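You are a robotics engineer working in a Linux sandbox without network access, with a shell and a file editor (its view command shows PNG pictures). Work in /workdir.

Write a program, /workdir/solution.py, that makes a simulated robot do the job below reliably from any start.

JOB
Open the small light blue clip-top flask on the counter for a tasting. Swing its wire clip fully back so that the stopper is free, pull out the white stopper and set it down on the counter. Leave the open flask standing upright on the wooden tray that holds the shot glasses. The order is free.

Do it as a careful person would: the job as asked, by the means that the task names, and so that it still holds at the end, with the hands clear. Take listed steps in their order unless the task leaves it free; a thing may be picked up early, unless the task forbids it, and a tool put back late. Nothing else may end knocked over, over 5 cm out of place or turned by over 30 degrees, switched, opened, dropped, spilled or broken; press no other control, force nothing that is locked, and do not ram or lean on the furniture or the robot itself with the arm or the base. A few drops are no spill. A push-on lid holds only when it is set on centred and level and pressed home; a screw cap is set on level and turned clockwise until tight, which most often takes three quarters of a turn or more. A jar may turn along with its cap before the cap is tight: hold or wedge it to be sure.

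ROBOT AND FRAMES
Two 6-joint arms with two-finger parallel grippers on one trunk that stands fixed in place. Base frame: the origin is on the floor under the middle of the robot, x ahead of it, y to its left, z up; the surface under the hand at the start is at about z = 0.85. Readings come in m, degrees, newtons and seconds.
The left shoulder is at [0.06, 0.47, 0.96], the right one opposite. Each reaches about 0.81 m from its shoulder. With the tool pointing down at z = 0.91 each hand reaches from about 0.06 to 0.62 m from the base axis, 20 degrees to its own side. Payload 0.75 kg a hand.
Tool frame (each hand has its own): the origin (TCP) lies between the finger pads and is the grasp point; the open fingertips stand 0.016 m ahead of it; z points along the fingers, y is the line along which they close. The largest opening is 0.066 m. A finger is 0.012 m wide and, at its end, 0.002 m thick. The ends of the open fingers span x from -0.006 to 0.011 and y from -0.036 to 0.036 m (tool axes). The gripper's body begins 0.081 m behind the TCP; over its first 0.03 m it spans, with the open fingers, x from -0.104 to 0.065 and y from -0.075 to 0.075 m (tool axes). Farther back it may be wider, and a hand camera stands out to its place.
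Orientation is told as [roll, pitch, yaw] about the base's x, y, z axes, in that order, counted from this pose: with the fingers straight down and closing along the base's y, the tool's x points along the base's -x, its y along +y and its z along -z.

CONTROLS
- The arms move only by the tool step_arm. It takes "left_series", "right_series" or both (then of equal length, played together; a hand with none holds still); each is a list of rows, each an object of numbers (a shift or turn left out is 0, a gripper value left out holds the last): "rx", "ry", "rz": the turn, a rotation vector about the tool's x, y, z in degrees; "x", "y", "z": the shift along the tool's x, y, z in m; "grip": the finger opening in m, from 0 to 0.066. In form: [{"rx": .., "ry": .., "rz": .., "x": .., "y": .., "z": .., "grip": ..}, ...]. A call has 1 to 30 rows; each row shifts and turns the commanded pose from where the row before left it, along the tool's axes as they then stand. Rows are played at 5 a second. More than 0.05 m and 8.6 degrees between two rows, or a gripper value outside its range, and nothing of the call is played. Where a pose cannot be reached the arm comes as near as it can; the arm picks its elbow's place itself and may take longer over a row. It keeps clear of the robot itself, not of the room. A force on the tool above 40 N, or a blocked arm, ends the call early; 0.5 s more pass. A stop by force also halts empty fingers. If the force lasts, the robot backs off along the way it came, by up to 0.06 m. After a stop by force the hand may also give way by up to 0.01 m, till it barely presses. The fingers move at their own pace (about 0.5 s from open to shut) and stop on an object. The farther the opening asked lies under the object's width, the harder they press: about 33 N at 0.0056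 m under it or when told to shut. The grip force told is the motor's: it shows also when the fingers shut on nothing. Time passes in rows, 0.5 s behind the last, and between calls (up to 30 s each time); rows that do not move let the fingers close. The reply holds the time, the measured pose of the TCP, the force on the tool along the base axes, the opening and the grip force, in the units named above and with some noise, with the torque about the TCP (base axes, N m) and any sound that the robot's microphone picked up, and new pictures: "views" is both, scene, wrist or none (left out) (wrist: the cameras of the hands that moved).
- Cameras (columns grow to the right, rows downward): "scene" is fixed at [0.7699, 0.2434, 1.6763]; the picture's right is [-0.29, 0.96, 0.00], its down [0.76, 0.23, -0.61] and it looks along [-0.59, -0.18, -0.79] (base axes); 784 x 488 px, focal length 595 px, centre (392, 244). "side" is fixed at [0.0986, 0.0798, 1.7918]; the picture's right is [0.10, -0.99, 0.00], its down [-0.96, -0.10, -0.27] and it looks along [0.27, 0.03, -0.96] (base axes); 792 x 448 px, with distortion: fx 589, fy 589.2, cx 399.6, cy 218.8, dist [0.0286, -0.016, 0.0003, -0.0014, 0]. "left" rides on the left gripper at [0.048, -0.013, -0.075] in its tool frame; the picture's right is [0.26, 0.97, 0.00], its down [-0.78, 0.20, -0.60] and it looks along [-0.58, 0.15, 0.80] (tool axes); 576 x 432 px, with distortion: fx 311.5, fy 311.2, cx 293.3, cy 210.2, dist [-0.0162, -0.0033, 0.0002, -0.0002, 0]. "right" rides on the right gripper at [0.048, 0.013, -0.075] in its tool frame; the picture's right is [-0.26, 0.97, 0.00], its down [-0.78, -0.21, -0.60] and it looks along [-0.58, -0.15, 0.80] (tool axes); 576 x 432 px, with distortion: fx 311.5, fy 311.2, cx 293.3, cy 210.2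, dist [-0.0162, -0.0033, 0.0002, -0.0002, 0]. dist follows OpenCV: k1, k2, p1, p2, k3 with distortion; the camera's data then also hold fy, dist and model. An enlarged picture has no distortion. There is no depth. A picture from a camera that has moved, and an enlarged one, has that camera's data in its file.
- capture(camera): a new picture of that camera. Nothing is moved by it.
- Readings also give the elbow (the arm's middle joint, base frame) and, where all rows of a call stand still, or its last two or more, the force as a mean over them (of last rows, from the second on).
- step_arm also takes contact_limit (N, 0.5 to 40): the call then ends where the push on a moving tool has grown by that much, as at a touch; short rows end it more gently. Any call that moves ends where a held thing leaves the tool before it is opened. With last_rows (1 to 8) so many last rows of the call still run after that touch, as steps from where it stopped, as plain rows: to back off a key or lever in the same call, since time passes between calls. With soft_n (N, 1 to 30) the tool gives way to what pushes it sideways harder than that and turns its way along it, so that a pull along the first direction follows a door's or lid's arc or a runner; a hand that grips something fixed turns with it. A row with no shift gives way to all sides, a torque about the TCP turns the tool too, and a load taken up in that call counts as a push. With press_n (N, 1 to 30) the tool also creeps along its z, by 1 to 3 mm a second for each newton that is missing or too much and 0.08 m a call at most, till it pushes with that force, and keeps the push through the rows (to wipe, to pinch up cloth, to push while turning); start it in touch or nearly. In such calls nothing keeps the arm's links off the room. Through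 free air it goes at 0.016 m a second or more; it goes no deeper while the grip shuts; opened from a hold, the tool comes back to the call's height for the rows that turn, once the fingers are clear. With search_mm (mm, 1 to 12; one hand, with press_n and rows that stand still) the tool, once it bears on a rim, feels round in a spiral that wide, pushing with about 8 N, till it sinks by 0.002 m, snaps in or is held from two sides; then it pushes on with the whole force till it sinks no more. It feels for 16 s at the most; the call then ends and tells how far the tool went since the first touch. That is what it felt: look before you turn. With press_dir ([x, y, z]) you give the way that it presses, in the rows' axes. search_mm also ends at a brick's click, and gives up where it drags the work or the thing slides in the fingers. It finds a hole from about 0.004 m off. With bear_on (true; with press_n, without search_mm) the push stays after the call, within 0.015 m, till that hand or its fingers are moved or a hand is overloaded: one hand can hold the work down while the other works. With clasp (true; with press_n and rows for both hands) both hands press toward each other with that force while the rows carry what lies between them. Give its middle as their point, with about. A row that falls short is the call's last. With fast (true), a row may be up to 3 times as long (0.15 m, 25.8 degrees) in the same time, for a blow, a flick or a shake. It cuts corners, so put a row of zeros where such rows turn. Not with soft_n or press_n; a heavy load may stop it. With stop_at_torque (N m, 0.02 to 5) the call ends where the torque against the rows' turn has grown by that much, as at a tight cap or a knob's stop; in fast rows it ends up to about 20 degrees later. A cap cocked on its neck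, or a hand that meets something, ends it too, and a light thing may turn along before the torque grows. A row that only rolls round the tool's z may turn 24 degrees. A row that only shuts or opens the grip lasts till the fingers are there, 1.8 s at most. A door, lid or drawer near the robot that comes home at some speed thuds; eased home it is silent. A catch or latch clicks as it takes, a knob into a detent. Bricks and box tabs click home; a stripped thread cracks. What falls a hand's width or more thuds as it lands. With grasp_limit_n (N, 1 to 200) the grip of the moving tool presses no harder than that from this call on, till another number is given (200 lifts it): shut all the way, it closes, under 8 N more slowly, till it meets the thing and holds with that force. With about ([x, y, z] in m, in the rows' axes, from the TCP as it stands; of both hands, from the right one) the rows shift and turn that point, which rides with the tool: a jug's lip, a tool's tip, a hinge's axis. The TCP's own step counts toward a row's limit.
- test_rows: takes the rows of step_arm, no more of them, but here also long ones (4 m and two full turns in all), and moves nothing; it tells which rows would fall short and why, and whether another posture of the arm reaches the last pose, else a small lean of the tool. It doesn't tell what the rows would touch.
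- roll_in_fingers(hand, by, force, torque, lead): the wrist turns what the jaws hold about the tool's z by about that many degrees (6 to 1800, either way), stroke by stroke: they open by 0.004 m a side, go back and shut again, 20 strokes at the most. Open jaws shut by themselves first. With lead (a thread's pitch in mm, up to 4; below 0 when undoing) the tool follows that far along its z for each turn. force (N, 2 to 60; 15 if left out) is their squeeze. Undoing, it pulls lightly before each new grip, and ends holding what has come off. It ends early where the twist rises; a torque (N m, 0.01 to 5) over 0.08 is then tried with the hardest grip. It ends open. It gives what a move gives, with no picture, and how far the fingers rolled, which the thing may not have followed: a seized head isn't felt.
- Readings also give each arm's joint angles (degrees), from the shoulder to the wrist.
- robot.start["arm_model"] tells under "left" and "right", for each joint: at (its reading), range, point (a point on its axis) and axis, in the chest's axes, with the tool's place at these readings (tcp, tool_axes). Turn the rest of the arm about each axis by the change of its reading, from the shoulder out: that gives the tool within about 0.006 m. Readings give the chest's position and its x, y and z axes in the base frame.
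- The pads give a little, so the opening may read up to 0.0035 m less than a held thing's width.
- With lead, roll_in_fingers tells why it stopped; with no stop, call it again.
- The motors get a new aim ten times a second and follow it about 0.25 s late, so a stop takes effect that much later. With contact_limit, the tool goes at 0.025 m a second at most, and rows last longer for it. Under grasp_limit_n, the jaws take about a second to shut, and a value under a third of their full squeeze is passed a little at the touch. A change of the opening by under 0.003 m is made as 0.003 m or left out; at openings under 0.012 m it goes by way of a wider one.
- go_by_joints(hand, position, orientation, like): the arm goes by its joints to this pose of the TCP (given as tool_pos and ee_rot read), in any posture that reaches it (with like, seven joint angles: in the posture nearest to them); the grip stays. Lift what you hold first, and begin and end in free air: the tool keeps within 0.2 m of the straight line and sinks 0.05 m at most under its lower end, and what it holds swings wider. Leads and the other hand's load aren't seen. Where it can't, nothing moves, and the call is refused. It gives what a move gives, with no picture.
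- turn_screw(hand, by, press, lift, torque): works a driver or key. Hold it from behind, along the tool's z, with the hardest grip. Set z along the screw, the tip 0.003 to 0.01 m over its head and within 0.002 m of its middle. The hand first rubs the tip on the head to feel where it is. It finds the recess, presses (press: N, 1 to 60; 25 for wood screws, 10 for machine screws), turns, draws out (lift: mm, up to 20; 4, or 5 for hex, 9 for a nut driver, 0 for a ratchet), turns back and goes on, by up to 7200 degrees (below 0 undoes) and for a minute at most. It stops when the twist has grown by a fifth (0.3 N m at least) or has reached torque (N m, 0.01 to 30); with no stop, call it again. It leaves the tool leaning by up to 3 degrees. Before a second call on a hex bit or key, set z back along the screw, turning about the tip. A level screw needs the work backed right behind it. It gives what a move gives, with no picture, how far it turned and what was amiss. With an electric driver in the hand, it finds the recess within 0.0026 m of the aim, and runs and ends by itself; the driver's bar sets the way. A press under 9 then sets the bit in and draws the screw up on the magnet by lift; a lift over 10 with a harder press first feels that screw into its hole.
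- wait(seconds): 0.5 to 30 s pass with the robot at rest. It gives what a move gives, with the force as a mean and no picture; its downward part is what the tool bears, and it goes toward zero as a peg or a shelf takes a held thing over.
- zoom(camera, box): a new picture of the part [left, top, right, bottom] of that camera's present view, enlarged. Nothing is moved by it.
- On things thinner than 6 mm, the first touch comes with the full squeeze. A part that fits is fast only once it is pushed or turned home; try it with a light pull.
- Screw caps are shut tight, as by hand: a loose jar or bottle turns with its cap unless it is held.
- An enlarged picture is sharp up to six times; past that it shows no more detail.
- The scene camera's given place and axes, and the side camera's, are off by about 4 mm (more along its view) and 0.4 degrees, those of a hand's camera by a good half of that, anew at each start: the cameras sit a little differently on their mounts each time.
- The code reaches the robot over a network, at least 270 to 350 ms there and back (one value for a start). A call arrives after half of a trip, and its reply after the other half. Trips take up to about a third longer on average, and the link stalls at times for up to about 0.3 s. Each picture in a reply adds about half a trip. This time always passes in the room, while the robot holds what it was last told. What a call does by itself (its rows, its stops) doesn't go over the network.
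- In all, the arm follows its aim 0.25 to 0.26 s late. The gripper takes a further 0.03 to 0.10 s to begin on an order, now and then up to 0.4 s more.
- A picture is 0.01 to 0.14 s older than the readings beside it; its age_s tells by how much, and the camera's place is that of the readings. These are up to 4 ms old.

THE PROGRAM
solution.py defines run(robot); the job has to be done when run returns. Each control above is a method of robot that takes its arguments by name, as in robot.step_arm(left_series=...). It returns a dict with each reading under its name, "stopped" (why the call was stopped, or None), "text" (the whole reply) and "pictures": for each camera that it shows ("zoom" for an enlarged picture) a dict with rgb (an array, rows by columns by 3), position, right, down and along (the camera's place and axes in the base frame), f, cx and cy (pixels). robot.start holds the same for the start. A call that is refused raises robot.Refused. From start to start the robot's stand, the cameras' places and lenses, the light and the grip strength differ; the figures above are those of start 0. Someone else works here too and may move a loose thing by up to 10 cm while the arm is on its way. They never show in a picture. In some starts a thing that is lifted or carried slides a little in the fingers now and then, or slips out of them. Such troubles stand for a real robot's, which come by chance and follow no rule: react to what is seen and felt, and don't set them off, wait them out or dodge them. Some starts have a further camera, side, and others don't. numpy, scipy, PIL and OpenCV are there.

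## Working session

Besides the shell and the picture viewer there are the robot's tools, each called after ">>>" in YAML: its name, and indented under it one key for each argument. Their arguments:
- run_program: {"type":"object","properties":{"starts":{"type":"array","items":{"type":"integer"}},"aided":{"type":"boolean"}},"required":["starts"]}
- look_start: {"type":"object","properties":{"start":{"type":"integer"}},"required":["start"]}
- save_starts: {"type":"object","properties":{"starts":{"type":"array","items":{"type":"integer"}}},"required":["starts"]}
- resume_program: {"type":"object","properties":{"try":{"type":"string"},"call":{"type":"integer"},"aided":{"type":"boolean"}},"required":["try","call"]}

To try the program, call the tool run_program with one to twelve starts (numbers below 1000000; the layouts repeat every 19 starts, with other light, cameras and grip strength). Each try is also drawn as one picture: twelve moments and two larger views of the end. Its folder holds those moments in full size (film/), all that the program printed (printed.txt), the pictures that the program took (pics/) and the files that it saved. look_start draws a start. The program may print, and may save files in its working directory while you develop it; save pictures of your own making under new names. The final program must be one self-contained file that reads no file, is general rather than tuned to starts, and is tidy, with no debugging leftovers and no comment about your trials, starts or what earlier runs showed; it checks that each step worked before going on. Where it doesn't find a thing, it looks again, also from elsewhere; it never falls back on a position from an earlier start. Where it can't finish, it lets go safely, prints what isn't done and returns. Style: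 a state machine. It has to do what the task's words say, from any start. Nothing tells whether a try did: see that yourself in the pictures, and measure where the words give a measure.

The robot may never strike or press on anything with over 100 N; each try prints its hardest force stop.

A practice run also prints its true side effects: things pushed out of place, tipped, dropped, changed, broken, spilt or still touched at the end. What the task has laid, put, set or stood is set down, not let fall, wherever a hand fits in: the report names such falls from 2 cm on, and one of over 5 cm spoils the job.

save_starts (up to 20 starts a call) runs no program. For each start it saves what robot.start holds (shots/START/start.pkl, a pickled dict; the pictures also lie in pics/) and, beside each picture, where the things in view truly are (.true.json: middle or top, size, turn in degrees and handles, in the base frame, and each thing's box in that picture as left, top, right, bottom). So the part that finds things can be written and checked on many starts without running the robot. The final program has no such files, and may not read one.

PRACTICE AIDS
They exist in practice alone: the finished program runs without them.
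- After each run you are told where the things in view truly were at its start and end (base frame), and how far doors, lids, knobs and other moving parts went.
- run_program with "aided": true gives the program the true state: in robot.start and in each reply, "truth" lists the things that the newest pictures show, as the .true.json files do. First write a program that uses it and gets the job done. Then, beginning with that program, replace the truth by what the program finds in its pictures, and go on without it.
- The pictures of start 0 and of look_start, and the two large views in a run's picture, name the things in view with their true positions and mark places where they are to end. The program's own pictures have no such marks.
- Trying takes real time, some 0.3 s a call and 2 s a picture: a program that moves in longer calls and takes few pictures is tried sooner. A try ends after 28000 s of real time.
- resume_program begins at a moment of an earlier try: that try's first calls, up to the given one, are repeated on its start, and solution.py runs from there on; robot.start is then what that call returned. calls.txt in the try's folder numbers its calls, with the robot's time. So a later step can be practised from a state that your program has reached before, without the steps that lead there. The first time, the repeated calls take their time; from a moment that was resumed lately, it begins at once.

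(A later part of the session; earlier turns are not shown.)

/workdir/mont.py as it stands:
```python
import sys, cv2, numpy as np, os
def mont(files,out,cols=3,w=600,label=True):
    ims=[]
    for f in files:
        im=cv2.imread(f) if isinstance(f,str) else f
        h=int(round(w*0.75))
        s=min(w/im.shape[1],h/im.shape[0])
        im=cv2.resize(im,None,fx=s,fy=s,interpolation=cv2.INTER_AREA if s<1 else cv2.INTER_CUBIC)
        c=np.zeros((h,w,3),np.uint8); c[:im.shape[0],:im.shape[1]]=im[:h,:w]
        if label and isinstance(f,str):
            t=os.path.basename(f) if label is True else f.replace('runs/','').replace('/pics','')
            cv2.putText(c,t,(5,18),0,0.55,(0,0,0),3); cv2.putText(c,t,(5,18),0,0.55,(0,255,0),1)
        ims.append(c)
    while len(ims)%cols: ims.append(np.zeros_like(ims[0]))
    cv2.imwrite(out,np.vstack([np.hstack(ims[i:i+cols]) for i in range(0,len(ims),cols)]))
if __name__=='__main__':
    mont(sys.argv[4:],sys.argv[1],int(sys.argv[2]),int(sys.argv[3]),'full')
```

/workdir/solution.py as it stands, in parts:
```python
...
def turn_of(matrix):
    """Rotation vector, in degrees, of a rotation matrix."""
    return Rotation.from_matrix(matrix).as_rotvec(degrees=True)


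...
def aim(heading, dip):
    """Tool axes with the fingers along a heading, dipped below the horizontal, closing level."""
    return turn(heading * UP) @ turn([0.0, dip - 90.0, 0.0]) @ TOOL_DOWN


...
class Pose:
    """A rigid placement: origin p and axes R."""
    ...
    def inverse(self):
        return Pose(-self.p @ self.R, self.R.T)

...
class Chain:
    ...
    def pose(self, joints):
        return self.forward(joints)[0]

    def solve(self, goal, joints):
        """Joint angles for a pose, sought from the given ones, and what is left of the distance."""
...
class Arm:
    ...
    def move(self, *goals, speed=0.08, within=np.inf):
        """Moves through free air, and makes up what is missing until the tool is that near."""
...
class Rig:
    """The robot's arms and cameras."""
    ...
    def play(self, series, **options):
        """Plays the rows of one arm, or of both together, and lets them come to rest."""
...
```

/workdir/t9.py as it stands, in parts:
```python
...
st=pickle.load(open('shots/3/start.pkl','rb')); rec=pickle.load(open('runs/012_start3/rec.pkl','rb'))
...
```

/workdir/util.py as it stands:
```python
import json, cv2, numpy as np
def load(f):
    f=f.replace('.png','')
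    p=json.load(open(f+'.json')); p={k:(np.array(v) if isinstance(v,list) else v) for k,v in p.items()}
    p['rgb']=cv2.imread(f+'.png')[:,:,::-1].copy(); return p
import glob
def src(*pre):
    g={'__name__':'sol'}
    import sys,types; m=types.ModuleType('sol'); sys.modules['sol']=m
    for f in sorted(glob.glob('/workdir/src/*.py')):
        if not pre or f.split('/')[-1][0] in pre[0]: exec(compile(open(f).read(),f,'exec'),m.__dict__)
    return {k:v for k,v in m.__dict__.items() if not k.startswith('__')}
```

>>> run_program:
  starts: [1]
  aided: true

```text
start 1: the program ran to its end; ended at 306 s after 211 calls; force stops 1, the hardest at 40 N; side effects: none; picture: runs/022_start1/film.png
truly, at the start (base frame, m): wire clip middle [0.49, -0.01, 0.988], turned to 0.0 degrees (shut 0.0, open 85.0); blue clip top flask middle [0.486, -0.01, 0.92], turned -90.0 degrees; wooden tray middle [0.53, 0.25, 0.881], turned -90.0 degrees; bottle stopper middle [0.49, -0.01, 0.991], turned -90.0 degrees; shot glass middle [0.49, 0.36, 0.889], turned -90.0 degrees
truly, at the end (base frame, m): wire clip middle [0.486, -0.008, 0.97], turned to 73.9 degrees (shut 0.0, open 85.0); blue clip top flask middle [0.505, -0.003, 0.92], turned -75.0 degrees; wooden tray middle [0.53, 0.25, 0.881], turned -90.0 degrees; bottle stopper middle [0.508, -0.002, 0.991], turned -75.0 degrees; shot glass middle [0.49, 0.36, 0.889], turned -90.0 degrees; certificate card middle [0.63, -0.31, 0.85], its own corners [[0.599, -0.243, 0.85], [0.585, -0.369, 0.85], [0.661, -0.377, 0.85], [0.674, -0.251, 0.85]], 100% lying open; shot glass middle [0.59, 0.36, 0.889], turned -90.0 degrees; box lid middle [0.82, -0.29, 0.947], turned -95.0 degrees; gift box middle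 [0.82, -0.29, 0.898], turned -95.0 degrees
truly, parts that move: wire clip turns from 0 (shut) to 85 (open) degrees: 0 at the start, 0 to 78.4 on the way, 73.9 at the end; top base unit drawer slides from 0 (shut) to 475 (open) mm: 0 at the start, 0 to 0 on the way, 0 at the end
Not finished (the right arm does not reach [ 0.56 -0.18  1.09]): the stopper is not out; the stopper is not set down on the counter; the flask is not standing on the tray
```

```bash
cd /workdir && cut -c1-150 runs/022_start1/log.txt | grep -vE "^[0-9]+ t"
```

```text
mounts [4.0 -2.1 -4.7] [2.6 -0.7 -1.0]
STATE survey call 0
  FLASK ('490 -14 850', 179, '28 63 40')
  TRAY 530 252 850 0 0.34
STATE approach call 4
  look 8 l d [-3.7 4.9 1.8] r [-0.8 -1.8 -1.9] m 75 52 34 clip 0 tool [10.3 -77.7 113.5] h99
  look 12 l d [1.3 0.6 -0.7] r [0.4 0.1 0.6] m 75 48 31 clip 1 tool [5.6 -31.2 116.4] h97
STATE hold_neck call 12
  look 15 l d [1.2 -0.5 -0.7] r [-0.0 -0.1 0.0] m 77 30 35 clip 1 tool [-0.5 14.4 116.9] h97
  look 18 l d [-0.2 -0.7 0.1] r [0.0 -0.1 0.1] m 77 29 34 clip 1 tool [-1.9 14.8 115.1] h97
STATE present call 22
  look 26 r d [-0.1 -6.6 -9.0] r [-5.3 3.9 -0.3] m 52 48 36 clip 1 tool [1.7 92.8 177.7] h-93
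STATE release_catch call 26
  look 29 r d [-0.1 6.6 2.6] r [0.5 -1.2 0.1] m 51 53 44 clip 1 tool [23.0 46.8 171.3] h-89
  look 32 r d [-1.5 2.2 1.6] r [0.1 -0.0 0.1] m 42 53 46 clip 1 tool [22.9 13.3 171.7] h-89
  look 35 r d [-0.0 0.0 -0.0] r [0.1 -0.0 -0.0] m 40 55 44 clip 1 tool [24.1 10.9 173.6] h-89
  look 42 r d [10.0 6.8 -1.6] r [-1.9 0.5 -0.5] m 48 54 32 clip 0 tool [9.9 43.6 179.6] h-90
  look 44 l d [0.6 2.6 -0.4] r [-1.9 1.6 -3.3] m 76 10 38 clip 0 tool [-3.2 16.3 114.9] h102
STATE release_catch call 47
  look 50 r d [-1.6 -7.9 0.8] r [2.8 -1.4 1.1] m 55 56 45 clip 0 tool [22.7 30.1 171.4] h-89
  look 54 r d [-1.0 -0.7 1.6] r [0.2 0.3 0.1] m 47 50 42 clip 0 tool [24.3 9.8 173.2] h-90
  look 68 r d [7.1 7.3 -2.3] r [-2.4 -3.1 0.7] m 45 52 12 clip 17 tool [4.6 43.5 177.6] h-87
  look 70 l d [-1.7 1.6 -0.4] r [-0.1 -1.6 5.4] m 78 7 41 clip 17 tool [-2.4 18.2 115.1] h95
STATE hold_body call 73
  look 78 l d [-0.5 -0.0 -0.2] r [0.1 -0.5 0.9] m 78 18 42 clip 17 tool [-2.5 18.1 115.4] h94
  look 81 l d [-1.4 -0.2 -0.1] r [1.2 0.8 -0.3] m 74 39 39 clip 17 tool [-0.8 -16.9 91.4] h99
  look 86 l d [0.0 -1.2 0.8] r [-0.1 -0.4 -0.0] m 75 43 43 clip 17 tool [3.0 -11.0 93.8] h99
  look 89 l d [0.0 0.7 -0.2] r [-0.0 0.1 0.0] m 75 45 42 clip 17 tool [1.2 -9.3 95.4] h99
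STATE swing_clip call 93
  look 97 r d [7.3 0.4 -0.5] r [-1.2 2.5 -1.4] m 66 58 30 clip 18 tool [7.1 35.5 179.6] h-92
  look 102 r d [0.2 -1.9 1.1] r [1.2 -0.3 0.0] m 69 71 15 clip 82 tool [0.4 32.6 181.2] h-90
STATE pull_stopper call 102
  look 105 r d [-1.3 -0.2 1.0] r [3.3 -0.1 -0.1] m 51 57 47 clip 82 tool [-1.4 10.9 173.1] h-90
  look 110 r d [-1.0 0.6 -0.2] r [0.4 -0.1 0.2] m 60 43 50 clip 82 tool [-0.2 3.5 157.9] h-90
TROUBLE pull_stopper stopped in row 3 (right hand): the force on the tool passed its limit at 40 N (the readings are from after the stop); the command
STATE recover call 115
STATE survey call 127
  FLASK ('508 -6 850', -164, '30 76 40')
  TRAY 524 252 850 0 0.29
STATE approach call 131
TROUBLE approach the right arm does not reach [ 0.56 -0.18  1.09]
STATE recover call 131
STATE survey call 138
  FLASK ('508 -5 850', -163, '29 75 40')
  TRAY 524 252 850 0 0.29
STATE approach call 142
TROUBLE approach the right arm does not reach [ 0.56 -0.18  1.09]
STATE recover call 142
STATE survey call 149
  FLASK ('508 -5 850', -164, '30 75 40')
  TRAY 524 252 850 0 0.29
STATE approach call 153
TROUBLE approach the right arm does not reach [ 0.56 -0.18  1.09]
STATE recover call 153
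STATE survey call 160
  FLASK ('508 -6 850', -164, '29 75 40')
  TRAY 524 252 850 0 0.29
STATE approach call 164
TROUBLE approach the right arm does not reach [ 0.56 -0.18  1.09]
STATE recover call 164
STATE survey call 171
  FLASK ('508 -5 850', -164, '29 75 40')
  TRAY 524 252 850 0 0.29
STATE approach call 175
TROUBLE approach the right arm does not reach [ 0.56 -0.18  1.09]
STATE recover call 175
STATE survey call 182
  FLASK ('508 -6 850', -164, '29 75 40')
  TRAY 524 252 850 0 0.29
STATE approach call 186
TROUBLE approach the right arm does not reach [ 0.56 -0.18  1.09]
STATE recover call 186
STATE survey call 193
  FLASK ('508 -6 850', -164, '29 76 40')
  TRAY 524 252 850 0 0.29
STATE approach call 197
TROUBLE approach the right arm does not reach [ 0.56 -0.18  1.09]
STATE recover call 197
STATE recover call 204
END trims [0.2 0.4 0.0 -0.2 -0.4 0.1 0.4] [0.1 1.0 0.0 -0.6 0.0 0.4 0.4]
```

```bash
cd /workdir && awk '/^(19|2[0-9]|3[0-9]|4[0-9]|5[0-9]|6[0-9]|7[0-9]|8[0-9]|9[0-9]|1[01][0-9]|12[0-7]) t/' runs/022_start1/log.txt | cut -c1-190
```

```text
19 t35 L2 [492 -26 966] F[-1 1 2] w14.7 g9.0 | f[487 -10 920] y-90 t0 c-0.0 s[491 -10 992] 
20 t36 L2 [492 -26 966] F[-2 0 2] w14.3 g29.7 | f[487 -10 920] y-90 t1 c-0.0 s[491 -10 992] 
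21 t38 L2 [492 -26 966] F[-4 4 6] w14.3 g29.3 | f[487 -10 920] y-90 t0 c-0.0 s[491 -11 992] 
22 t39 L2 [493 -27 966] F[-5 4 8] w14.3 g29.5 | f[487 -11 920] y-90 t1 c-0.0 s[491 -11 992] 
23 t40 R2 [487 -198 1089] F[-18 -4 -8] w58.0 g0.0 | f[487 -11 920] y-90 t1 c-0.0 s[491 -11 992] 
24 t43 R12 [484 -105 1029] F[4 1 6] w58.0 g0.0 | f[487 -11 920] y-90 t1 c-0.0 s[491 -11 992] 
27 t47 R5 [464 -53 1020] F[-17 -13 -6] w58.0 g0.1 | f[487 -11 920] y-90 t1 c-0.0 s[491 -11 992] 
30 t50 R5 [464 -17 1019] F[-16 -14 -4] w58.0 g0.1 | f[487 -11 920] y-90 t1 c-0.0 s[491 -11 992] 
33 t54 R2 [463 -14 1020] F[-19 -17 -7] w58.0 g0.0 | f[487 -11 920] y-90 t1 c-0.0 s[491 -11 992] 
36 t56 R2 [462 -15 1022] F[0 0 1] w58.0 g0.1 | f[487 -11 920] y-90 t1 c-0.0 s[491 -11 992] 
37 t58 L5 [498 -23 966] F[-2 1 3] w14.3 g29.2 R5 [453 -8 1020] F[-11 -9 -6] w58.0 g0.1 | f[492 -7 920] y-89 t1 c-0.0 s[496 -7 992] 
38 t60 L3 [500 -21 967] F[-8 3 3] w14.3 g28.7 R3 [450 -6 1020] F[-3 -4 -1] w58.0 g0.1 | f[493 -6 920] y-88 t2 c-0.0 s[499 -5 992] 
39 t62 L4 [501 -21 967] F[1 -1 -1] w14.3 g29.3 R4 [449 -6 1021] F[-15 -11 -8] w58.0 g0.1 | f[495 -6 920] y-88 t2 c-0.0 s[500 -5 992] 
40 t63 R5 [486 -39 1029] F[19 15 5] w58.0 g0.2 | f[495 -6 920] y-88 t2 c-0.0 s[500 -5 992] 
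45 t68 L2 [499 -27 966] F[-17 15 0] w14.3 g29.5 | f[494 -10 920] y-88 t2 c-0.0 s[497 -12 992] 
46 t69 L2 [500 -28 966] F[-9 7 4] w14.3 g29.2 | f[495 -10 920] y-88 t2 c0.0 s[498 -13 992] 
47 t70 L2 [500 -28 966] F[2 -0 8] w14.3 g29.6 | f[495 -10 920] y-88 t2 c0.0 s[498 -13 992] 
48 t72 R2 [472 -36 1018] F[22 18 5] w58.0 g0.1 | f[495 -10 920] y-88 t2 c0.0 s[498 -13 992] 
51 t75 R3 [471 -17 1022] F[-20 -18 -7] w58.0 g0.2 | f[495 -11 920] y-88 t2 c0.0 s[498 -13 992] 
52 t76 R2 [470 -16 1020] F[4 1 7] w58.0 g0.1 | f[495 -11 920] y-88 t2 c0.0 s[498 -13 992] 
55 t79 R2 [470 -16 1018] F[19 15 4] w58.0 g0.1 | f[495 -11 920] y-88 t2 c0.0 s[498 -13 992] 
56 t81 R2 [469 -16 1014] F[21 17 5] w58.0 g0.0 | f[495 -11 920] y-88 t2 c0.0 s[498 -13 992] 
57 t82 R2 [470 -16 1013] F[19 16 6] w58.0 g0.2 | f[495 -11 920] y-88 t2 c0.0 s[498 -13 992] 
58 t83 R2 [470 -15 1013] F[20 16 8] w58.0 g0.0 | f[495 -10 920] y-88 t2 c0.0 s[498 -13 992] 
59 t85 L6 [501 -27 966] F[10 -10 5] w14.3 g29.3 R6 [468 -13 1013] F[-4 -7 -4] w58.7 g2.7 | f[495 -10 920] y-87 t2 c0.1 s[499 -12 992] 
60 t87 L3 [501 -27 966] F[-13 3 1] w14.3 g28.7 R3 [467 -13 1013] F[-4 -9 -6] w59.1 g4.0 | f[495 -10 920] y-88 t2 c0.2 s[499 -12 992] 
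61 t88 L3 [501 -27 966] F[-9 -0 3] w14.3 g29.3 R3 [467 -13 1013] F[13 1 5] w59.1 g3.9 | f[495 -10 920] y-88 t2 c0.2 s[499 -12 992] 
62 t90 L3 [501 -27 966] F[-13 2 2] w14.0 g29.3 R3 [466 -12 1013] F[10 -2 1] w59.8 g5.8 | f[495 -10 920] y-88 t1 c0.3 s[499 -11 992] 
63 t91 L3 [502 -26 966] F[-8 -4 3] w14.0 g29.6 R3 [466 -10 1013] F[23 8 8] w59.6 g5.2 | f[498 -9 920] y-88 t2 c0.3 s[499 -10 992] 
64 t93 L3 [508 -22 966] F[-13 -2 2] w14.0 g28.6 R3 [460 -5 1013] F[7 -3 -1] w59.8 g5.9 | f[504 -6 920] y-86 t3 c18.8 s[505 -4 992] 
65 t95 L8 [509 -22 966] F[4 -3 0] w13.8 g28.6 R8 [461 -6 1013] F[1 0 0] w58.2 g0.7 | f[504 -6 920] y-86 t2 c18.5 s[505 -5 992] 
66 t97 R5 [494 -41 1026] F[18 14 3] w58.0 g0.0 | f[504 -6 920] y-86 t2 c18.1 s[505 -5 992] 
71 t102 L2 [513 -23 966] F[-20 14 -1] w13.8 g28.2 | f[507 -7 920] y-86 t0 c18.0 s[510 -7 991] 
72 t103 L2 [514 -24 966] F[15 -9 9] w13.8 g28.2 | f[507 -7 920] y-86 t0 c18.0 s[511 -7 992] 
73 t105 L2 [514 -24 966] F[12 -8 10] w13.8 g27.9 | f[507 -8 920] y-85 t1 c18.0 s[511 -8 992] 
74 t107 L6 [514 -24 966] F[4 -3 0] w13.8 g28.4 | f[508 -8 920] y-85 t1 c18.0 s[512 -8 992] 
75 t108 L2 [514 -24 966] F[2 -0 -1] w21.9 g0.0 | f[507 -7 920] y-85 t0 c18.0 s[511 -7 991] 
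76 t110 L2 [514 -24 966] F[2 -2 -1] w66.0 g0.1 | f[507 -7 920] y-85 t0 c18.0 s[511 -7 991] 
79 t113 L4 [509 11 941] F[17 -12 -5] w66.0 g0.0 | f[507 -7 920] y-85 t0 c18.0 s[511 -7 991] 
82 t116 L2 [509 4 949] F[-14 12 2] w66.0 g0.1 | f[507 -7 920] y-85 t0 c18.0 s[511 -7 991] 
83 t117 L2 [508 3 948] F[-7 7 2] w66.0 g0.1 | f[507 -7 920] y-85 t0 c18.0 s[511 -7 991] 
84 t119 L2 [506 4 944] F[1 -2 3] w66.0 g0.1 | f[507 -7 920] y-85 t0 c18.0 s[511 -7 991] 
87 t122 L2 [508 3 946] F[-15 11 2] w66.0 g0.0 | f[507 -7 920] y-85 t0 c18.0 s[511 -7 991] 
90 t127 L2 [508 1 947] F[-6 4 3] w26.5 g7.4 | f[507 -7 920] y-85 t0 c18.0 s[510 -7 992] 
91 t129 L2 [508 1 947] F[-6 5 3] w26.0 g32.0 | f[507 -7 920] y-85 t0 c18.0 s[510 -7 992] 
92 t130 L2 [509 0 947] F[1 -0 7] w26.0 g31.6 | f[507 -8 920] y-85 t0 c18.0 s[510 -8 992] 
93 t131 L2 [509 0 947] F[-3 2 8] w25.8 g31.8 | f[507 -8 920] y-84 t1 c18.0 s[511 -9 992] 
94 t133 R2 [494 -41 1025] F[22 16 4] w40.0 g0.1 | f[507 -8 920] y-84 t1 c18.0 s[511 -9 992] 
95 t134 R2 [500 -32 1028] F[-23 -17 -8] w40.0 g0.0 | f[507 -8 920] y-84 t1 c18.0 s[511 -9 992] 
98 t137 R3 [483 -26 1020] F[24 18 5] w40.0 g0.0 | f[507 -8 920] y-84 t1 c18.0 s[511 -9 992] 
99 t144 R27 [457 -9 973] F[4 5 6] w40.0 g0.0 | f[508 -8 920] y-84 t1 c76.0 s[511 -8 992] 
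100 t146 R7 [507 -32 1030] F[-24 -18 -10] w40.0 g0.1 | f[508 -8 920] y-84 t1 c78.3 s[511 -9 992] 
103 t149 R3 [508 -13 1019] F[8 5 7] w40.0 g0.0 | f[508 -8 920] y-84 t1 c78.3 s[511 -9 992] 
106 t152 R3 [508 -6 1004] F[-10 -9 -2] w40.0 g0.0 | f[508 -8 920] y-84 t1 c78.3 s[511 -9 992] 
107 t154 R2 [506 -6 1000] F[26 19 5] w40.0 g0.1 | f[508 -8 920] y-84 t1 c78.3 s[511 -8 992] 
108 t155 R2 [507 -6 1004] F[10 7 -2] w40.0 g0.1 | f[508 -8 920] y-84 t1 c78.3 s[511 -8 992] 
111 t160 R2 [507 -5 1005] F[4 5 0] w18.4 g7.4 | f[508 -8 920] y-84 t1 c78.3 s[511 -8 992] 
112 t161 R2 [507 -5 1005] F[5 4 0] w17.7 g31.4 | f[508 -8 920] y-84 t1 c78.4 s[511 -8 992] 
113 t162 L3 [509 -0 949] F[-4 2 5] w25.8 g32.0 R3 [507 -5 1008] F[8 7 -2] w17.7 g30.9 | f[508 -9 922] y-84 t0 c78.4 s[511 -9 994] 
114 t164 L3 [509 -0 949] F[-2 3 6] w25.8 g31.0 R3 [507 -6 1008] F[-18 -14 -18] w17.7 g31.9 | f[508 -9 922] y-84 t0 c78.4 s[512 -9 994] 
115 t165 L3 [510 -1 954] F[5 -4 1] w25.8 g31.8 R3 [507 -5 1013] F[-22 -17 -10] w17.7 g31.7 | f[509 -9 927] y-84 t0 c78.4 s[512 -9 999] stopped in row 3 (right hand): the force on the tool pa
116 t167 L5 [510 -2 956] F[-1 -2 -3] w25.8 g31.4 R5 [507 -6 1016] F[-11 -8 -11] w17.7 g31.3 | f[509 -10 930] y-83 t0 c78.4 s[512 -10 1001] 
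117 t169 R2 [507 -6 1016] F[-13 -8 -12] w17.7 g31.7 | f[508 -10 930] y-83 t0 c78.4 s[511 -10 1001] 
118 t170 R2 [508 -6 1019] F[-7 -5 -8] w25.8 g0.1 | f[508 -10 929] y-84 t0 c78.4 s[511 -10 1001] 
119 t172 R2 [507 -5 1020] F[20 16 3] w65.8 g0.1 | f[508 -10 929] y-84 t0 c78.4 s[511 -10 1001] 
120 t174 R9 [500 -54 1120] F[-16 -10 -9] w65.8 g0.1 | f[508 -10 929] y-84 t0 c78.4 s[511 -10 1001] 
121 t175 L2 [508 3 957] F[18 -13 -7] w25.8 g31.5 | f[506 -5 930] y-83 t2 c78.4 s[510 -7 1002] 
122 t177 L2 [508 2 957] F[-8 5 1] w25.8 g31.6 | f[507 -5 930] y-83 t2 c78.4 s[510 -7 1002] 
123 t178 L2 [508 2 956] F[-6 4 2] w25.8 g31.4 | f[507 -6 929] y-83 t2 c78.4 s[510 -8 1001] 
124 t180 L5 [508 2 955] F[2 -2 -4] w25.8 g31.5 | f[507 -5 929] y-84 t2 c78.4 s[509 -8 1000] 
125 t181 L2 [508 2 956] F[0 -3 -3] w33.8 g0.0 | f[508 -5 920] y-80 t2 c74.7 s[512 -7 992] 
126 t183 L2 [508 2 956] F[4 -2 -5] w65.8 g0.0 | f[505 -3 920] y-75 t0 c73.9 s[508 -2 991] 
127 t186 L14 [494 67 1118] F[-0 -1 -8] w65.8 g0.1 | f[505 -3 920] y-75 t0 c73.9 s[508 -2 991] 
```

```bash
cd /workdir && python3 mont.py tmp/m.png 3 500 runs/022_start1/look{042,068,089,097,102,110}.png
```

```text
(no output)
```

View /workdir/tmp/m.png

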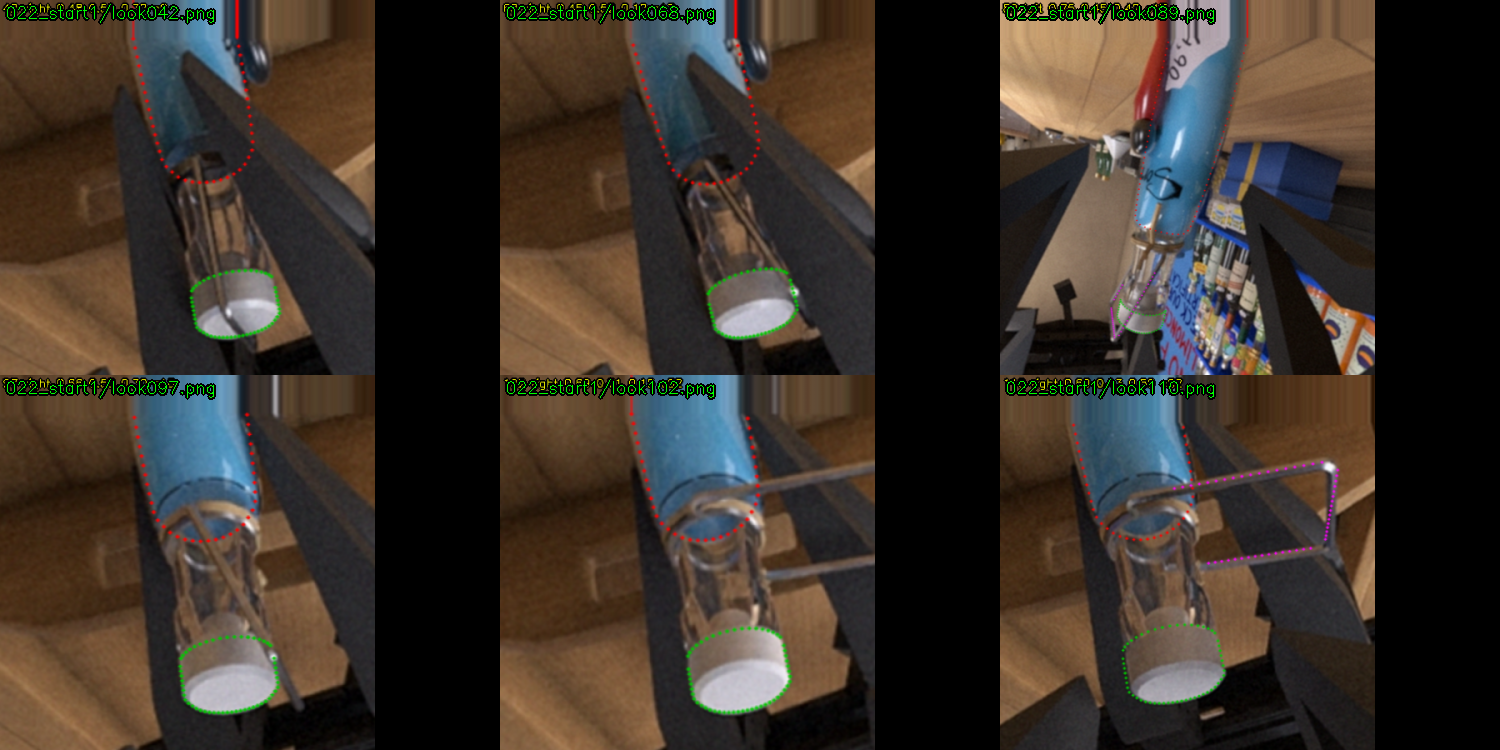

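```bash
cd /workdir && cat x_log.py | head -40; ls runs/017_start1 | grep -v look; ls runs; head -c 1200 runs/022_start1/calls.txt; for f in t8.py t9.py t10.py t11.py t13.py t14.py; do echo "## $f"; head -c 700 $f; done
```

```text
import pickle, builtins
np.set_printoptions(suppress=True,linewidth=200,precision=4)
def log(*a): builtins.print(*a,file=open('log.txt','a'))
class Spy:
    def __init__(s,robot): s.r=robot; s.start=robot.start; s.Refused=robot.Refused; s.n=0; s.last=robot.start; s.rec=[]
    def thing(s,name):
        for t in s.last.get('truth',[]):
            if name in t['name']: return t
    def __getattr__(s,name):
        def call(**kw):
            r=getattr(s.r,name)(**kw); s.n+=1; s.last=r
            if name=='step_arm':
                f,c,st=s.thing('flask'),s.thing('wire clip'),s.thing('stopper'); I=lambda v,k=1:' '.join('%.0f'%(a*k) for a in v)
                log('%d t%.0f'%(s.n,r['t']),*['%s%d [%s] F[%s] w%.1f g%.1f'%(h[0].upper(),len(kw[h+'_series']),I(r[h+'_tool_pos'],1000),I(r[h+'_contact_force']),r[h+'_gripper_width']*1000,r[h+'_grasp_force']) for h in ('left','right') if h+'_series' in kw],
                    '| f[%s] y%.0f t%s'%(I(f['centre'],1000),f['yaw'],f['tilt']) if f else '', 'c%.1f'%c['now'] if c else '', 's[%s]'%I(st['centre'],1000) if st else '', r['stopped'] or '', *[l for l in r['text'].split('\n') if 'sound' in l or 'heard' in l])
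            return r
        return call
def zoom_on(robot,cam,view,X,half):
    h=min(half*view.f/view.depth(X),view.size[1]/2); c=np.clip(view.project(X),h,view.size-h)
    return View(robot.zoom(camera=cam,box=[int(v) for v in (*(c-h),*(c+h))])['pictures']['zoom'])
def shot(robot,cam): return View(robot.capture(camera=cam)['pictures'][cam])
calls.txt
film
film.png
log.txt
pics
printed.txt
solution.py
002_start3
003_start3
004_start3
004_start5
004_start7
005_start14
006_start14
007_start3
008_start3
009_start3
010_start3
011_start3
012_start3
013_start3
014_start3
015_start3
016_start3
017_start0
017_start1
017_start2
017_start4
017_start5
017_start6
017_start7
017_start8
018_start0
018_start2
018_start4
018_start7
019_start0
019_start2
019_start7
020_start0
020_start1
020_start5
021_start1
022_start1
1 0.4 s capture
2 1.0 s capture
3 1.9 s zoom
4 4.1 s zoom
5 11.5 s step_arm
6 18.1 s step_arm
7 18.5 s capture
8 19.5 s zoom
9 20.1 s capture
10 21.9 s step_arm
11 22.3 s capture
12 23.2 s zoom
13 25.7 s step_arm
14 26.1 s capture
15 27.2 s zoom
16 28.6 s step_arm
17 29.0 s capture
18 30.1 s zoom
19 35.0 s step_arm
20 36.2 s step_arm
21 37.5 s step_arm
22 38.7 s step_arm
23 40.0 s step_arm
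24 43.3 s step_arm
25 43.7 s capture
26 44.7 s zoom
27 46.8 s step_arm
28 47.3 s capture
29 48.3 s zoom
30 50.5 s step_arm
31 50.9 s capture
32 52.0 s zoom
33 53.5 s step_arm
34 53.9 s capture
35 55.0 s zoom
36 56.4 s step_arm
37 58.4 s step_arm
38 59.9 s step_arm
39 61.5 s step_arm
40 63.4 s step_arm
41 63.8 s capture
42 64.7 s zoom
43 65.5 s capture
44 66.5 s zoom
45 68.0 s step_arm
46 69.2 s step_arm
47 70.5 s step_arm
48 71.8 s step_arm
49 72.2 s capture
50 73.3 s zoom
51 75.0 s step_arm
52 76.3 s step_arm
53 76.7 s capture
54 77.7 s zoom
55 79.3 s step_arm
56 80.7 s step_arm
57 81.9 s step_arm
58 83.2 s step_arm
59 85.2 s step_arm
60 86.7 s step_arm
61 88.1 s step_arm
62 89.7 s step_arm
63 91.2 s step_arm
64 92.8 s step_arm
65 95.2 s step_arm
66 97.2 s step_arm
67 97.6 s capture
68 98.6 s zo## t8.py
from util import *; import pickle
globals().update(src('ad')); np.set_printoptions(suppress=True,linewidth=200,precision=3)
st=pickle.load(open('shots/3/start.pkl','rb')); rec=pickle.load(open('runs/012_start3/rec.pkl','rb'))
print(rec[0][2][0].keys())
print(st['arm_model']['left'])
for s in ('left','right'):
    ch=Chain(st,s); E=[];T=[]
    def rd(r):
        P=Pose(np.array(r[s+'_tool_pos']),Rotation.from_euler("xyz", r[s + "_ee_rot"], degrees=True).as_matrix() @ TOOL_DOWN)
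        return P,ch.solve(P,np.array(r[s+'_joint angles']))[0]
    P0,q0=rd(rec[0][1])
    for cur,r,w in rec:
        w=w[0]; P,q=rd(w); qc=ch.solve(P0@Pose(*cur[s]),q0)[0]
        J=ch.forward(q)[1]; W=np.r_[w.get(s+## t9.py
from util import *; import pickle
from scipy.optimize import least_squares
globals().update(src('ad')); np.set_printoptions(suppress=True,linewidth=200,precision=3)
st=pickle.load(open('shots/3/start.pkl','rb')); rec=pickle.load(open('runs/012_start3/rec.pkl','rb'))
D={}; idx=[0,1,3,4,5,6]
for s in ('left','right'):
    ch=Chain(st,s); E=[];Js=[];Ws=[]
    def rd(r):
        P=Pose(np.array(r[s+'_tool_pos']),Rotation.from_euler("xyz", r[s + "_ee_rot"], degrees=True).as_matrix() @ TOOL_DOWN)
        return P,ch.solve(P,np.array(r[s+'_joint angles']))[0]
    P0,q0=rd(rec[0][1])
    for cur,r,w in rec:
        w=w[0]; P,q=rd(w); qc=ch.solve(P0@Pose(*cur[s]),q0)[0]
        Js.append(ch.forward(q## t10.py
from util import *; import pickle
globals().update(src('abd')); np.set_printoptions(suppress=True,linewidth=200,precision=1); exec(open('dbg.py').read())
st=pickle.load(open('shots/3/start.pkl','rb'))
def P(r,s): return Pose(np.array(r[s+'_tool_pos']),Rotation.from_euler("xyz", r[s + "_ee_rot"], degrees=True).as_matrix() @ TOOL_DOWN)
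mount=P(st,'right').inverse()@View(st['pictures']['right']).camera; print(mount.p*1000)
ims=[]; rng=np.random.default_rng(0)
for n in (7,10,15,24):
    v=View(load('runs/013_start3/pics/%03d_right'%n)); vs=[v]+([View(load('runs/013_start3/pics/%03d_zoom'%(n+1)))] if n<24 else [])
    g=Flask(upright(.368,-.055,.845,180)); c=[]
    for i in range(20):
        h=s## t11.py
from util import *; import pickle,time
globals().update(src('abd')); np.set_printoptions(suppress=True,linewidth=200,precision=1); exec(open('dbg.py').read()); exec(open('x_look.py').read())
ims=[]
for run,side,ns in (('014','left',(3,10,42,54,59)),('014','right',(19,22,26,29,62,87,91,98)),('013','left',(26,30,33)),('013','right',(7,15))):
  for n in ns:
    try: v=View(load('runs/%s_start3/pics/%03d_%s'%(run,n,side))); z=View(load('runs/%s_start3/pics/%03d_zoom'%(run,n+1)))
    except Exception as e: print(e); continue
    g=Flask(upright(.39,-.06,.85,180)); sp=np.array([10,10,10,4,4,3,.5]); t=time.time()
    f=first_fit(v,g,sp,.05); f=fit_flask([v,z],f,sp,(1.5,1,.7,.5,.4))
    print(run,n,## t13.py
from util import *; globals().update(src('abd')); exec(open('dbg.py').read())
import pickle
ims=[]
for s in (0,5,7,10,12,16):
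    st=pickle.load(open('shots/%d/start.pkl'%s,'rb'))
    for side in ('left','right'):
        v=View(st['pictures'][side]); tool=Pose(np.array(st[side+'_tool_pos']),Rotation.from_euler('xyz',st[side+'_ee_rot'],degrees=True).as_matrix()@TOOL_DOWN)
        im=v.rgb[:,:,::-1].copy(); im=(255*(im/255)**.7).astype(np.uint8)
        for sy in (-1,1):
            for q in ([.008,.013],[-.0025,.016]):
                cv2.circle(im,tuple(int(round(a)) for a in v.project(tool([q[0],sy*.033,q[1]]))),2,(0,255,255),-1)
        print(s,side,np.round(tool.inverse()(v.camera.p)*100## t14.py
from util import *; globals().update(src('abd')); exec(open('dbg.py').read())
import pickle
from scipy.optimize import least_squares
from scipy.ndimage import distance_transform_edt, map_coordinates
np.set_printoptions(suppress=True,linewidth=200,precision=1)
D=[]
for s in range(20):
    st=pickle.load(open('shots/%d/start.pkl'%s,'rb'))
    for side in ('left','right'):
        v=View(st['pictures'][side]); tool=Pose(np.array(st[side+'_tool_pos']),Rotation.from_euler('xyz',st[side+'_ee_rot'],degrees=True).as_matrix()@TOOL_DOWN)
        r=v.rgb[...,0].astype(float); th=(np.median(r[:100])+np.median(r[160:220,:30] if side=='left' else r[160:220,-30:]))/2; m=r<th
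        sd=np.where(m,.5-distan
```

```bash
cd /workdir && cat t8.py t9.py | tail -32; cat > e12.py <<'EOF'

import pickle
def run(robot):
    rig=Rig(robot); L,R=rig.arms['left'],rig.arms['right']; rec=[]
    step=robot.step_arm
    class W:
        start=robot.start
        def step_arm(s,**k):
            r=step(**k); rec.append(({a:(rig.arms[a].command.p,rig.arms[a].command.R) for a in rig.arms},{k:v for k,v in r.items() if k not in('pictures','truth')})); return r
    rig.robot=W()
    for pl,pr in ((Pose(np.array([.55,.05,1.06]),aim(-80,28)),Pose(np.array([.60,-.15,1.05]),aim(80,45))),(Pose(np.array([.40,.08,1.06]),aim(-80,28)),Pose(np.array([.42,-.15,1.05]),aim(80,45)))):
        L.move(pl); R.move(pr)
        q={a:a.chain.solve(a.command,a.joints)[0] for a in (L,R)}
        for k in list(range(0,7))+list(range(7,-7,-1))+list(range(-7,8)):
            ser={}
            for a in (L,R):
                end=a.chain.pose(q[a]+k*np.array([.08,.3,0,.15,.08,.08,.08])); st=a.command.inverse()@end; a.command=end
                ser[a]=[dict(zip(("x","y","z","rx","ry","rz"),np.append(st.p,turn_of(st.R)).tolist()))]+[{'x':0.0}]*(2 if k%2 else 0)
            rig.play(ser)
    pickle.dump((rec,{k:v for k,v in robot.start.items() if k!='pictures'}),open('rec.pkl','wb'))
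EOF
cat src/[a-d]_*.py e12.py > solution.py
```

```text
        E.append(np.radians(qc-q)); T.append(-J.T@W)
    E=np.array(E);T=np.array(T)
    for i in (0,1,3,4,5,6):
        k,c=np.polyfit(E[:,i],T[:,i],1); print(s,i,'k %.1f c %.2f res %.2f  range deg %.2f'%(k,c,np.std(T[:,i]-k*E[:,i]-c),np.degrees(np.ptp(E[:,i]))))
    Ws=np.array([np.r_[w[0][s+'_mean force'],(np.array(w[0][s+'_torque'])+r[s+'_torque'])/2] for cur,r,w in rec])
    idx=[0,1,3,4,5,6]; A=np.c_[E[:,idx],np.ones(len(E))]
    M=np.linalg.lstsq(A,Ws,rcond=None)[0]; print(q0,'res',(Ws-A@M).std(0),'std',Ws.std(0)); J=ch.forward(q0)[1][:,idx]
    print('W per deg'); print(np.radians(M[:6])); print('J^-T'); print(-np.linalg.inv(J.T).T); print('J^T M'); print(-M[:6]@J)
from util import *; import pickle
from scipy.optimize import least_squares
globals().update(src('ad')); np.set_printoptions(suppress=True,linewidth=200,precision=3)
st=pickle.load(open('shots/3/start.pkl','rb')); rec=pickle.load(open('runs/012_start3/rec.pkl','rb'))
D={}; idx=[0,1,3,4,5,6]
for s in ('left','right'):
    ch=Chain(st,s); E=[];Js=[];Ws=[]
    def rd(r):
        P=Pose(np.array(r[s+'_tool_pos']),Rotation.from_euler("xyz", r[s + "_ee_rot"], degrees=True).as_matrix() @ TOOL_DOWN)
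        return P,ch.solve(P,np.array(r[s+'_joint angles']))[0]
    P0,q0=rd(rec[0][1])
    for cur,r,w in rec:
        w=w[0]; P,q=rd(w); qc=ch.solve(P0@Pose(*cur[s]),q0)[0]
        Js.append(ch.forward(q)[1][:,idx]); Ws.append(np.r_[w[s+'_mean force'],(np.array(w[s+'_torque'])+r[s+'_torque'])/2]); E.append(np.radians(qc-q)[idx])
    D[s]=np.array(E),np.array(Js),np.array(Ws)
def res(p):
    out=[]
    for k,(E,J,W) in enumerate(D.values()):
        tau=E*np.exp(p[:6])+p[8+6*k:14+6*k]; L=np.diag([np.exp(p[6])]*3+[np.exp(p[7])]*3)
        Wh=-np.linalg.solve(J@J.transpose(0,2,1)+L,J@tau[...,None])[...,0]
        out.append((Wh-W)/[1,1,1,.1,.1,.1])
    return np.concatenate(out).ravel()
r=least_squares(res,np.r_[np.log([150,250,250,30,60,15,1e-3,.1]),np.zeros(12)])
print(np.exp(r.x[:8]),r.x[8:],r.fun.reshape(2,-1,6).std(1))
```

>>> run_program:
  starts: [1,2,3,4,6,7]
  aided: true

```text
start 1: the program ran to its end; ended at 124 s after 76 calls; force stops 0; side effects: none; picture: runs/023_start1/film.png
truly, at the start (base frame, m): wire clip middle [0.49, -0.01, 0.988], turned to 0.0 degrees (shut 0.0, open 85.0); blue clip top flask middle [0.486, -0.01, 0.92], turned -90.0 degrees; wooden tray middle [0.53, 0.25, 0.881], turned -90.0 degrees; bottle stopper middle [0.49, -0.01, 0.991], turned -90.0 degrees; shot glass middle [0.49, 0.36, 0.889], turned -90.0 degrees
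truly, at the end (base frame, m): wire clip middle [0.49, -0.01, 0.988], turned to 0.0 degrees (shut 0.0, open 85.0); blue clip top flask middle [0.486, -0.01, 0.92], turned -90.0 degrees; wooden tray middle [0.53, 0.25, 0.881], turned -90.0 degrees; bottle stopper middle [0.49, -0.01, 0.991], turned -90.0 degrees; certificate card middle [0.63, -0.31, 0.85], its own corners [[0.599, -0.243, 0.85], [0.585, -0.369, 0.85], [0.661, -0.377, 0.85], [0.674, -0.251, 0.85]], 100% lying open; shot glass middle [0.49, 0.36, 0.889], turned -90.0 degrees; shot glass middle [0.59, 0.36, 0.889], turned -90.0 degrees; certificate card middle [0.65, -0.45, 0.85], its own corners [[0.608, -0.389, 0.85], [0.616, -0.516, 0.85], [0.692, -0.511, 0.85], [0.683, -0.384, 0.85]], 100% lying open; box lid middle [0.82, -0.29, 0.947], turned -95.0 degrees
truly, parts that move: wire clip turns from 0 (shut) to 85 (open) degrees: 0 at the start, 0 to 0 on the way, 0 at the end; top base unit drawer slides from 0 (shut) to 475 (open) mm: 0 at the start, 0 to 0 on the way, 0 at the end

start 2: the program ran to its end; ended at 125 s after 76 calls; force stops 0; side effects: none; picture: runs/023_start2/film.png
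truly, at the start (base frame, m): wire clip middle [0.44, -0.06, 0.988], turned to 0.0 degrees (shut 0.0, open 85.0); blue clip top flask middle [0.436, -0.06, 0.92], turned -90.0 degrees; wooden tray middle [0.48, 0.2, 0.881], turned -90.0 degrees; bottle stopper middle [0.44, -0.06, 0.991], turned -90.0 degrees; shot glass middle [0.44, 0.31, 0.889], turned -90.0 degrees; certificate card middle [0.58, -0.36, 0.85], its own corners [[0.549, -0.293, 0.85], [0.536, -0.419, 0.85], [0.611, -0.427, 0.85], [0.624, -0.301, 0.85]], 100% lying open; shot glass middle [0.54, 0.31, 0.889], turned -90.0 degrees
truly, at the end (base frame, m): wire clip middle [0.44, -0.06, 0.988], turned to 0.0 degrees (shut 0.0, open 85.0); blue clip top flask middle [0.436, -0.06, 0.92], turned -90.0 degrees; wooden tray middle [0.48, 0.2, 0.881], turned -90.0 degrees; bottle stopper middle [0.44, -0.06, 0.991], turned -90.0 degrees; shot glass middle [0.44, 0.31, 0.889], turned -90.0 degrees; shot glass middle [0.54, 0.31, 0.889], turned -90.0 degrees; certificate card middle [0.58, -0.36, 0.85], its own corners [[0.549, -0.293, 0.85], [0.536, -0.419, 0.85], [0.611, -0.427, 0.85], [0.624, -0.301, 0.85]], 100% lying open; box lid middle [0.77, -0.34, 0.947], turned -95.0 degrees; gift box middle [0.77, -0.34, 0.898], turned -95.0 degrees; certificate card middle [0.6, -0.5, 0.85], its own corners [[0.558, -0.439, 0.85], [0.567, -0.566, 0.85], [0.642, -0.561, 0.85], [0.633, -0.434, 0.85]], 100% lying open
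truly, parts that move: wire clip turns from 0 (shut) to 85 (open) degrees: 0 at the start, 0 to 0 on the way, 0 at the end

start 3: the program ran to its end; ended at 121 s after 76 calls; force stops 0; side effects: none; picture: runs/023_start3/film.png
truly, at the start (base frame, m): wire clip middle [0.39, -0.06, 0.988], turned to 0.0 degrees (shut 0.0, open 85.0); blue clip top flask middle [0.386, -0.06, 0.92], turned -90.0 degrees; wooden tray middle [0.43, 0.2, 0.881], turned -90.0 degrees; bottle stopper middle [0.39, -0.06, 0.991], turned -90.0 degrees; shot glass middle [0.39, 0.31, 0.889], turned -90.0 degrees; shot glass middle [0.49, 0.31, 0.889], turned -90.0 degrees; certificate card middle [0.53, -0.36, 0.85], its own corners [[0.499, -0.293, 0.85], [0.485, -0.419, 0.85], [0.561, -0.427, 0.85], [0.574, -0.301, 0.85]], 100% lying open
truly, at the end (base frame, m): wire clip middle [0.39, -0.06, 0.988], turned to 0.0 degrees (shut 0.0, open 85.0); blue clip top flask middle [0.386, -0.06, 0.92], turned -90.0 degrees; wooden tray middle [0.43, 0.2, 0.881], turned -90.0 degrees; bottle stopper middle [0.39, -0.06, 0.991], turned -90.0 degrees; shot glass middle [0.39, 0.31, 0.889], turned -90.0 degrees; shot glass middle [0.49, 0.31, 0.889], turned -90.0 degrees; certificate card middle [0.53, -0.36, 0.85], its own corners [[0.499, -0.293, 0.85], [0.485, -0.419, 0.85], [0.561, -0.427, 0.85], [0.574, -0.301, 0.85]], 100% lying open; certificate card middle [0.55, -0.5, 0.85], its own corners [[0.508, -0.439, 0.85], [0.516, -0.566, 0.85], [0.592, -0.561, 0.85], [0.583, -0.434, 0.85]], 100% lying open
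truly, parts that move: wire clip turns from 0 (shut) to 85 (open) degrees: 0 at the start, 0 to 0 on the way, 0 at the end

start 4: the program ran to its end; ended at 125 s after 76 calls; force stops 0; side effects: none; picture: runs/023_start4/film.png
truly, at the start (base frame, m): wire clip middle [0.49, -0.01, 0.988], turned to 0.0 degrees (shut 0.0, open 85.0); blue clip top flask middle [0.486, -0.01, 0.92], turned -90.0 degrees; wooden tray middle [0.53, 0.25, 0.881], turned -90.0 degrees; bottle stopper middle [0.49, -0.01, 0.991], turned -90.0 degrees; shot glass middle [0.49, 0.36, 0.889], turned -90.0 degrees
truly, at the end (base frame, m): wire clip middle [0.49, -0.01, 0.988], turned to 0.0 degrees (shut 0.0, open 85.0); blue clip top flask middle [0.486, -0.01, 0.92], turned -90.0 degrees; wooden tray middle [0.53, 0.25, 0.881], turned -90.0 degrees; bottle stopper middle [0.49, -0.01, 0.991], turned -90.0 degrees; certificate card middle [0.63, -0.31, 0.85], its own corners [[0.599, -0.243, 0.85], [0.586, -0.369, 0.85], [0.661, -0.377, 0.85], [0.674, -0.251, 0.85]], 100% lying open; shot glass middle [0.49, 0.36, 0.889], turned -90.0 degrees; shot glass middle [0.59, 0.36, 0.889], turned -90.0 degrees; certificate card middle [0.65, -0.45, 0.85], its own corners [[0.608, -0.389, 0.85], [0.617, -0.516, 0.85], [0.692, -0.511, 0.85], [0.683, -0.384, 0.85]], 100% lying open; box lid middle [0.82, -0.29, 0.947], turned -95.0 degrees
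truly, parts that move: wire clip turns from 0 (shut) to 85 (open) degrees: 0 at the start, 0 to 0 on the way, 0 at the end; top base unit drawer slides from 0 (shut) to 475 (open) mm: 0 at the start, 0 to 0 on the way, 0 at the end

start 6: the program ran to its end; ended at 127 s after 77 calls; force stops 0; side effects: none; picture: runs/023_start6/film.png
truly, at the start (base frame, m): wire clip middle [0.39, -0.06, 0.988], turned to 0.0 degrees (shut 0.0, open 85.0); blue clip top flask middle [0.386, -0.06, 0.92], turned -90.0 degrees; wooden tray middle [0.43, 0.2, 0.881], turned -90.0 degrees; bottle stopper middle [0.39, -0.06, 0.991], turned -90.0 degrees; kitchen scale tare button middle [0.504, -0.805, 0.869], slid to -0.0 (shut 0.0, open 0.002); shot glass middle [0.39, 0.31, 0.889], turned -90.0 degrees; ceramic tasting cup middle [0.53, -0.6, 0.879], turned -90.0 degrees; kitchen scale middle [0.59, -0.75, 0.859], turned -90.0 degrees; funnel middle [0.53, -0.96, 0.912], turned -60.0 degrees; shot glass middle [0.49, 0.31, 0.889], turned -90.0 degrees; certificate card middle [0.55, -0.5, 0.85], its own corners [[0.508, -0.439, 0.85], [0.516, -0.566, 0.85], [0.592, -0.561, 0.85], [0.583, -0.434, 0.85]], 100% lying open; screw cap middle [0.53, -1.1, 1.01], turned -90.0 degrees; second top base unit drawer middle [0.429, -0.955, 0.735], slid to 0.0 (shut 0.0, open 0.475)
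truly, at the end (base frame, m): wire clip middle [0.39, -0.06, 0.988], turned to 0.0 degrees (shut 0.0, open 85.0); blue clip top flask middle [0.386, -0.06, 0.92], turned -90.0 degrees; wooden tray middle [0.43, 0.2, 0.881], turned -90.0 degrees; bottle stopper middle [0.39, -0.06, 0.991], turned -90.0 degrees; shot glass middle [0.39, 0.31, 0.889], turned -90.0 degrees; shot glass middle [0.49, 0.31, 0.889], turned -90.0 degrees; certificate card middle [0.53, -0.36, 0.85], its own corners [[0.499, -0.293, 0.85], [0.485, -0.419, 0.85], [0.561, -0.427, 0.85], [0.574, -0.301, 0.85]], 100% lying open; box lid middle [0.72, -0.34, 0.947], turned -95.0 degrees; gift box middle [0.72, -0.34, 0.898], turned -95.0 degrees; top base unit drawer middle [0.429, -0.405, 0.735], slid to 0.0 (shut 0.0, open 0.475); certificate card middle [0.55, -0.5, 0.85], its own corners [[0.508, -0.439, 0.85], [0.516, -0.566, 0.85], [0.592, -0.561, 0.85], [0.583, -0.434, 0.85]], 100% lying open
truly, parts that move: wire clip turns from 0 (shut) to 85 (open) degrees: 0 at the start, 0 to 0 on the way, 0 at the end; kitchen scale tare button slides from 0 (shut) to 2 (open) mm: -0 at the start, -0 to -0 on the way, -0 at the end; second top base unit drawer slides from 0 (shut) to 475 (open) mm: 0 at the start, 0 to 0 on the way, 0 at the end; top base unit drawer slides from 0 (shut) to 475 (open) mm: 0 at the start, 0 to 0 on the way, 0 at the end

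start 7: the program ran to its end; ended at 122 s after 76 calls; force stops 0; side effects: none; picture: runs/023_start7/film.png
truly, at the start (base frame, m): wire clip middle [0.49, -0.01, 0.988], turned to 0.0 degrees (shut 0.0, open 85.0); blue clip top flask middle [0.486, -0.01, 0.92], turned -90.0 degrees; wooden tray middle [0.53, 0.25, 0.881], turned -90.0 degrees; bottle stopper middle [0.49, -0.01, 0.991], turned -90.0 degrees; shot glass middle [0.49, 0.36, 0.889], turned -90.0 degrees
truly, at the end (base frame, m): wire clip middle [0.49, -0.01, 0.988], turned to 0.0 degrees (shut 0.0, open 85.0); blue clip top flask middle [0.486, -0.01, 0.92], turned -90.0 degrees; wooden tray middle [0.53, 0.25, 0.881], turned -90.0 degrees; bottle stopper middle [0.49, -0.01, 0.991], turned -90.0 degrees; certificate card middle [0.63, -0.31, 0.85], its own corners [[0.599, -0.243, 0.85], [0.586, -0.369, 0.85], [0.661, -0.377, 0.85], [0.674, -0.251, 0.85]], 100% lying open; shot glass middle [0.49, 0.36, 0.889], turned -90.0 degrees; shot glass middle [0.59, 0.36, 0.889], turned -90.0 degrees
truly, parts that move: wire clip turns from 0 (shut) to 85 (open) degrees: 0 at the start, 0 to 0 on the way, 0 at the end; top base unit drawer slides from 0 (shut) to 475 (open) mm: 0 at the start, 0 to 0 on the way, 0 at the end
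```

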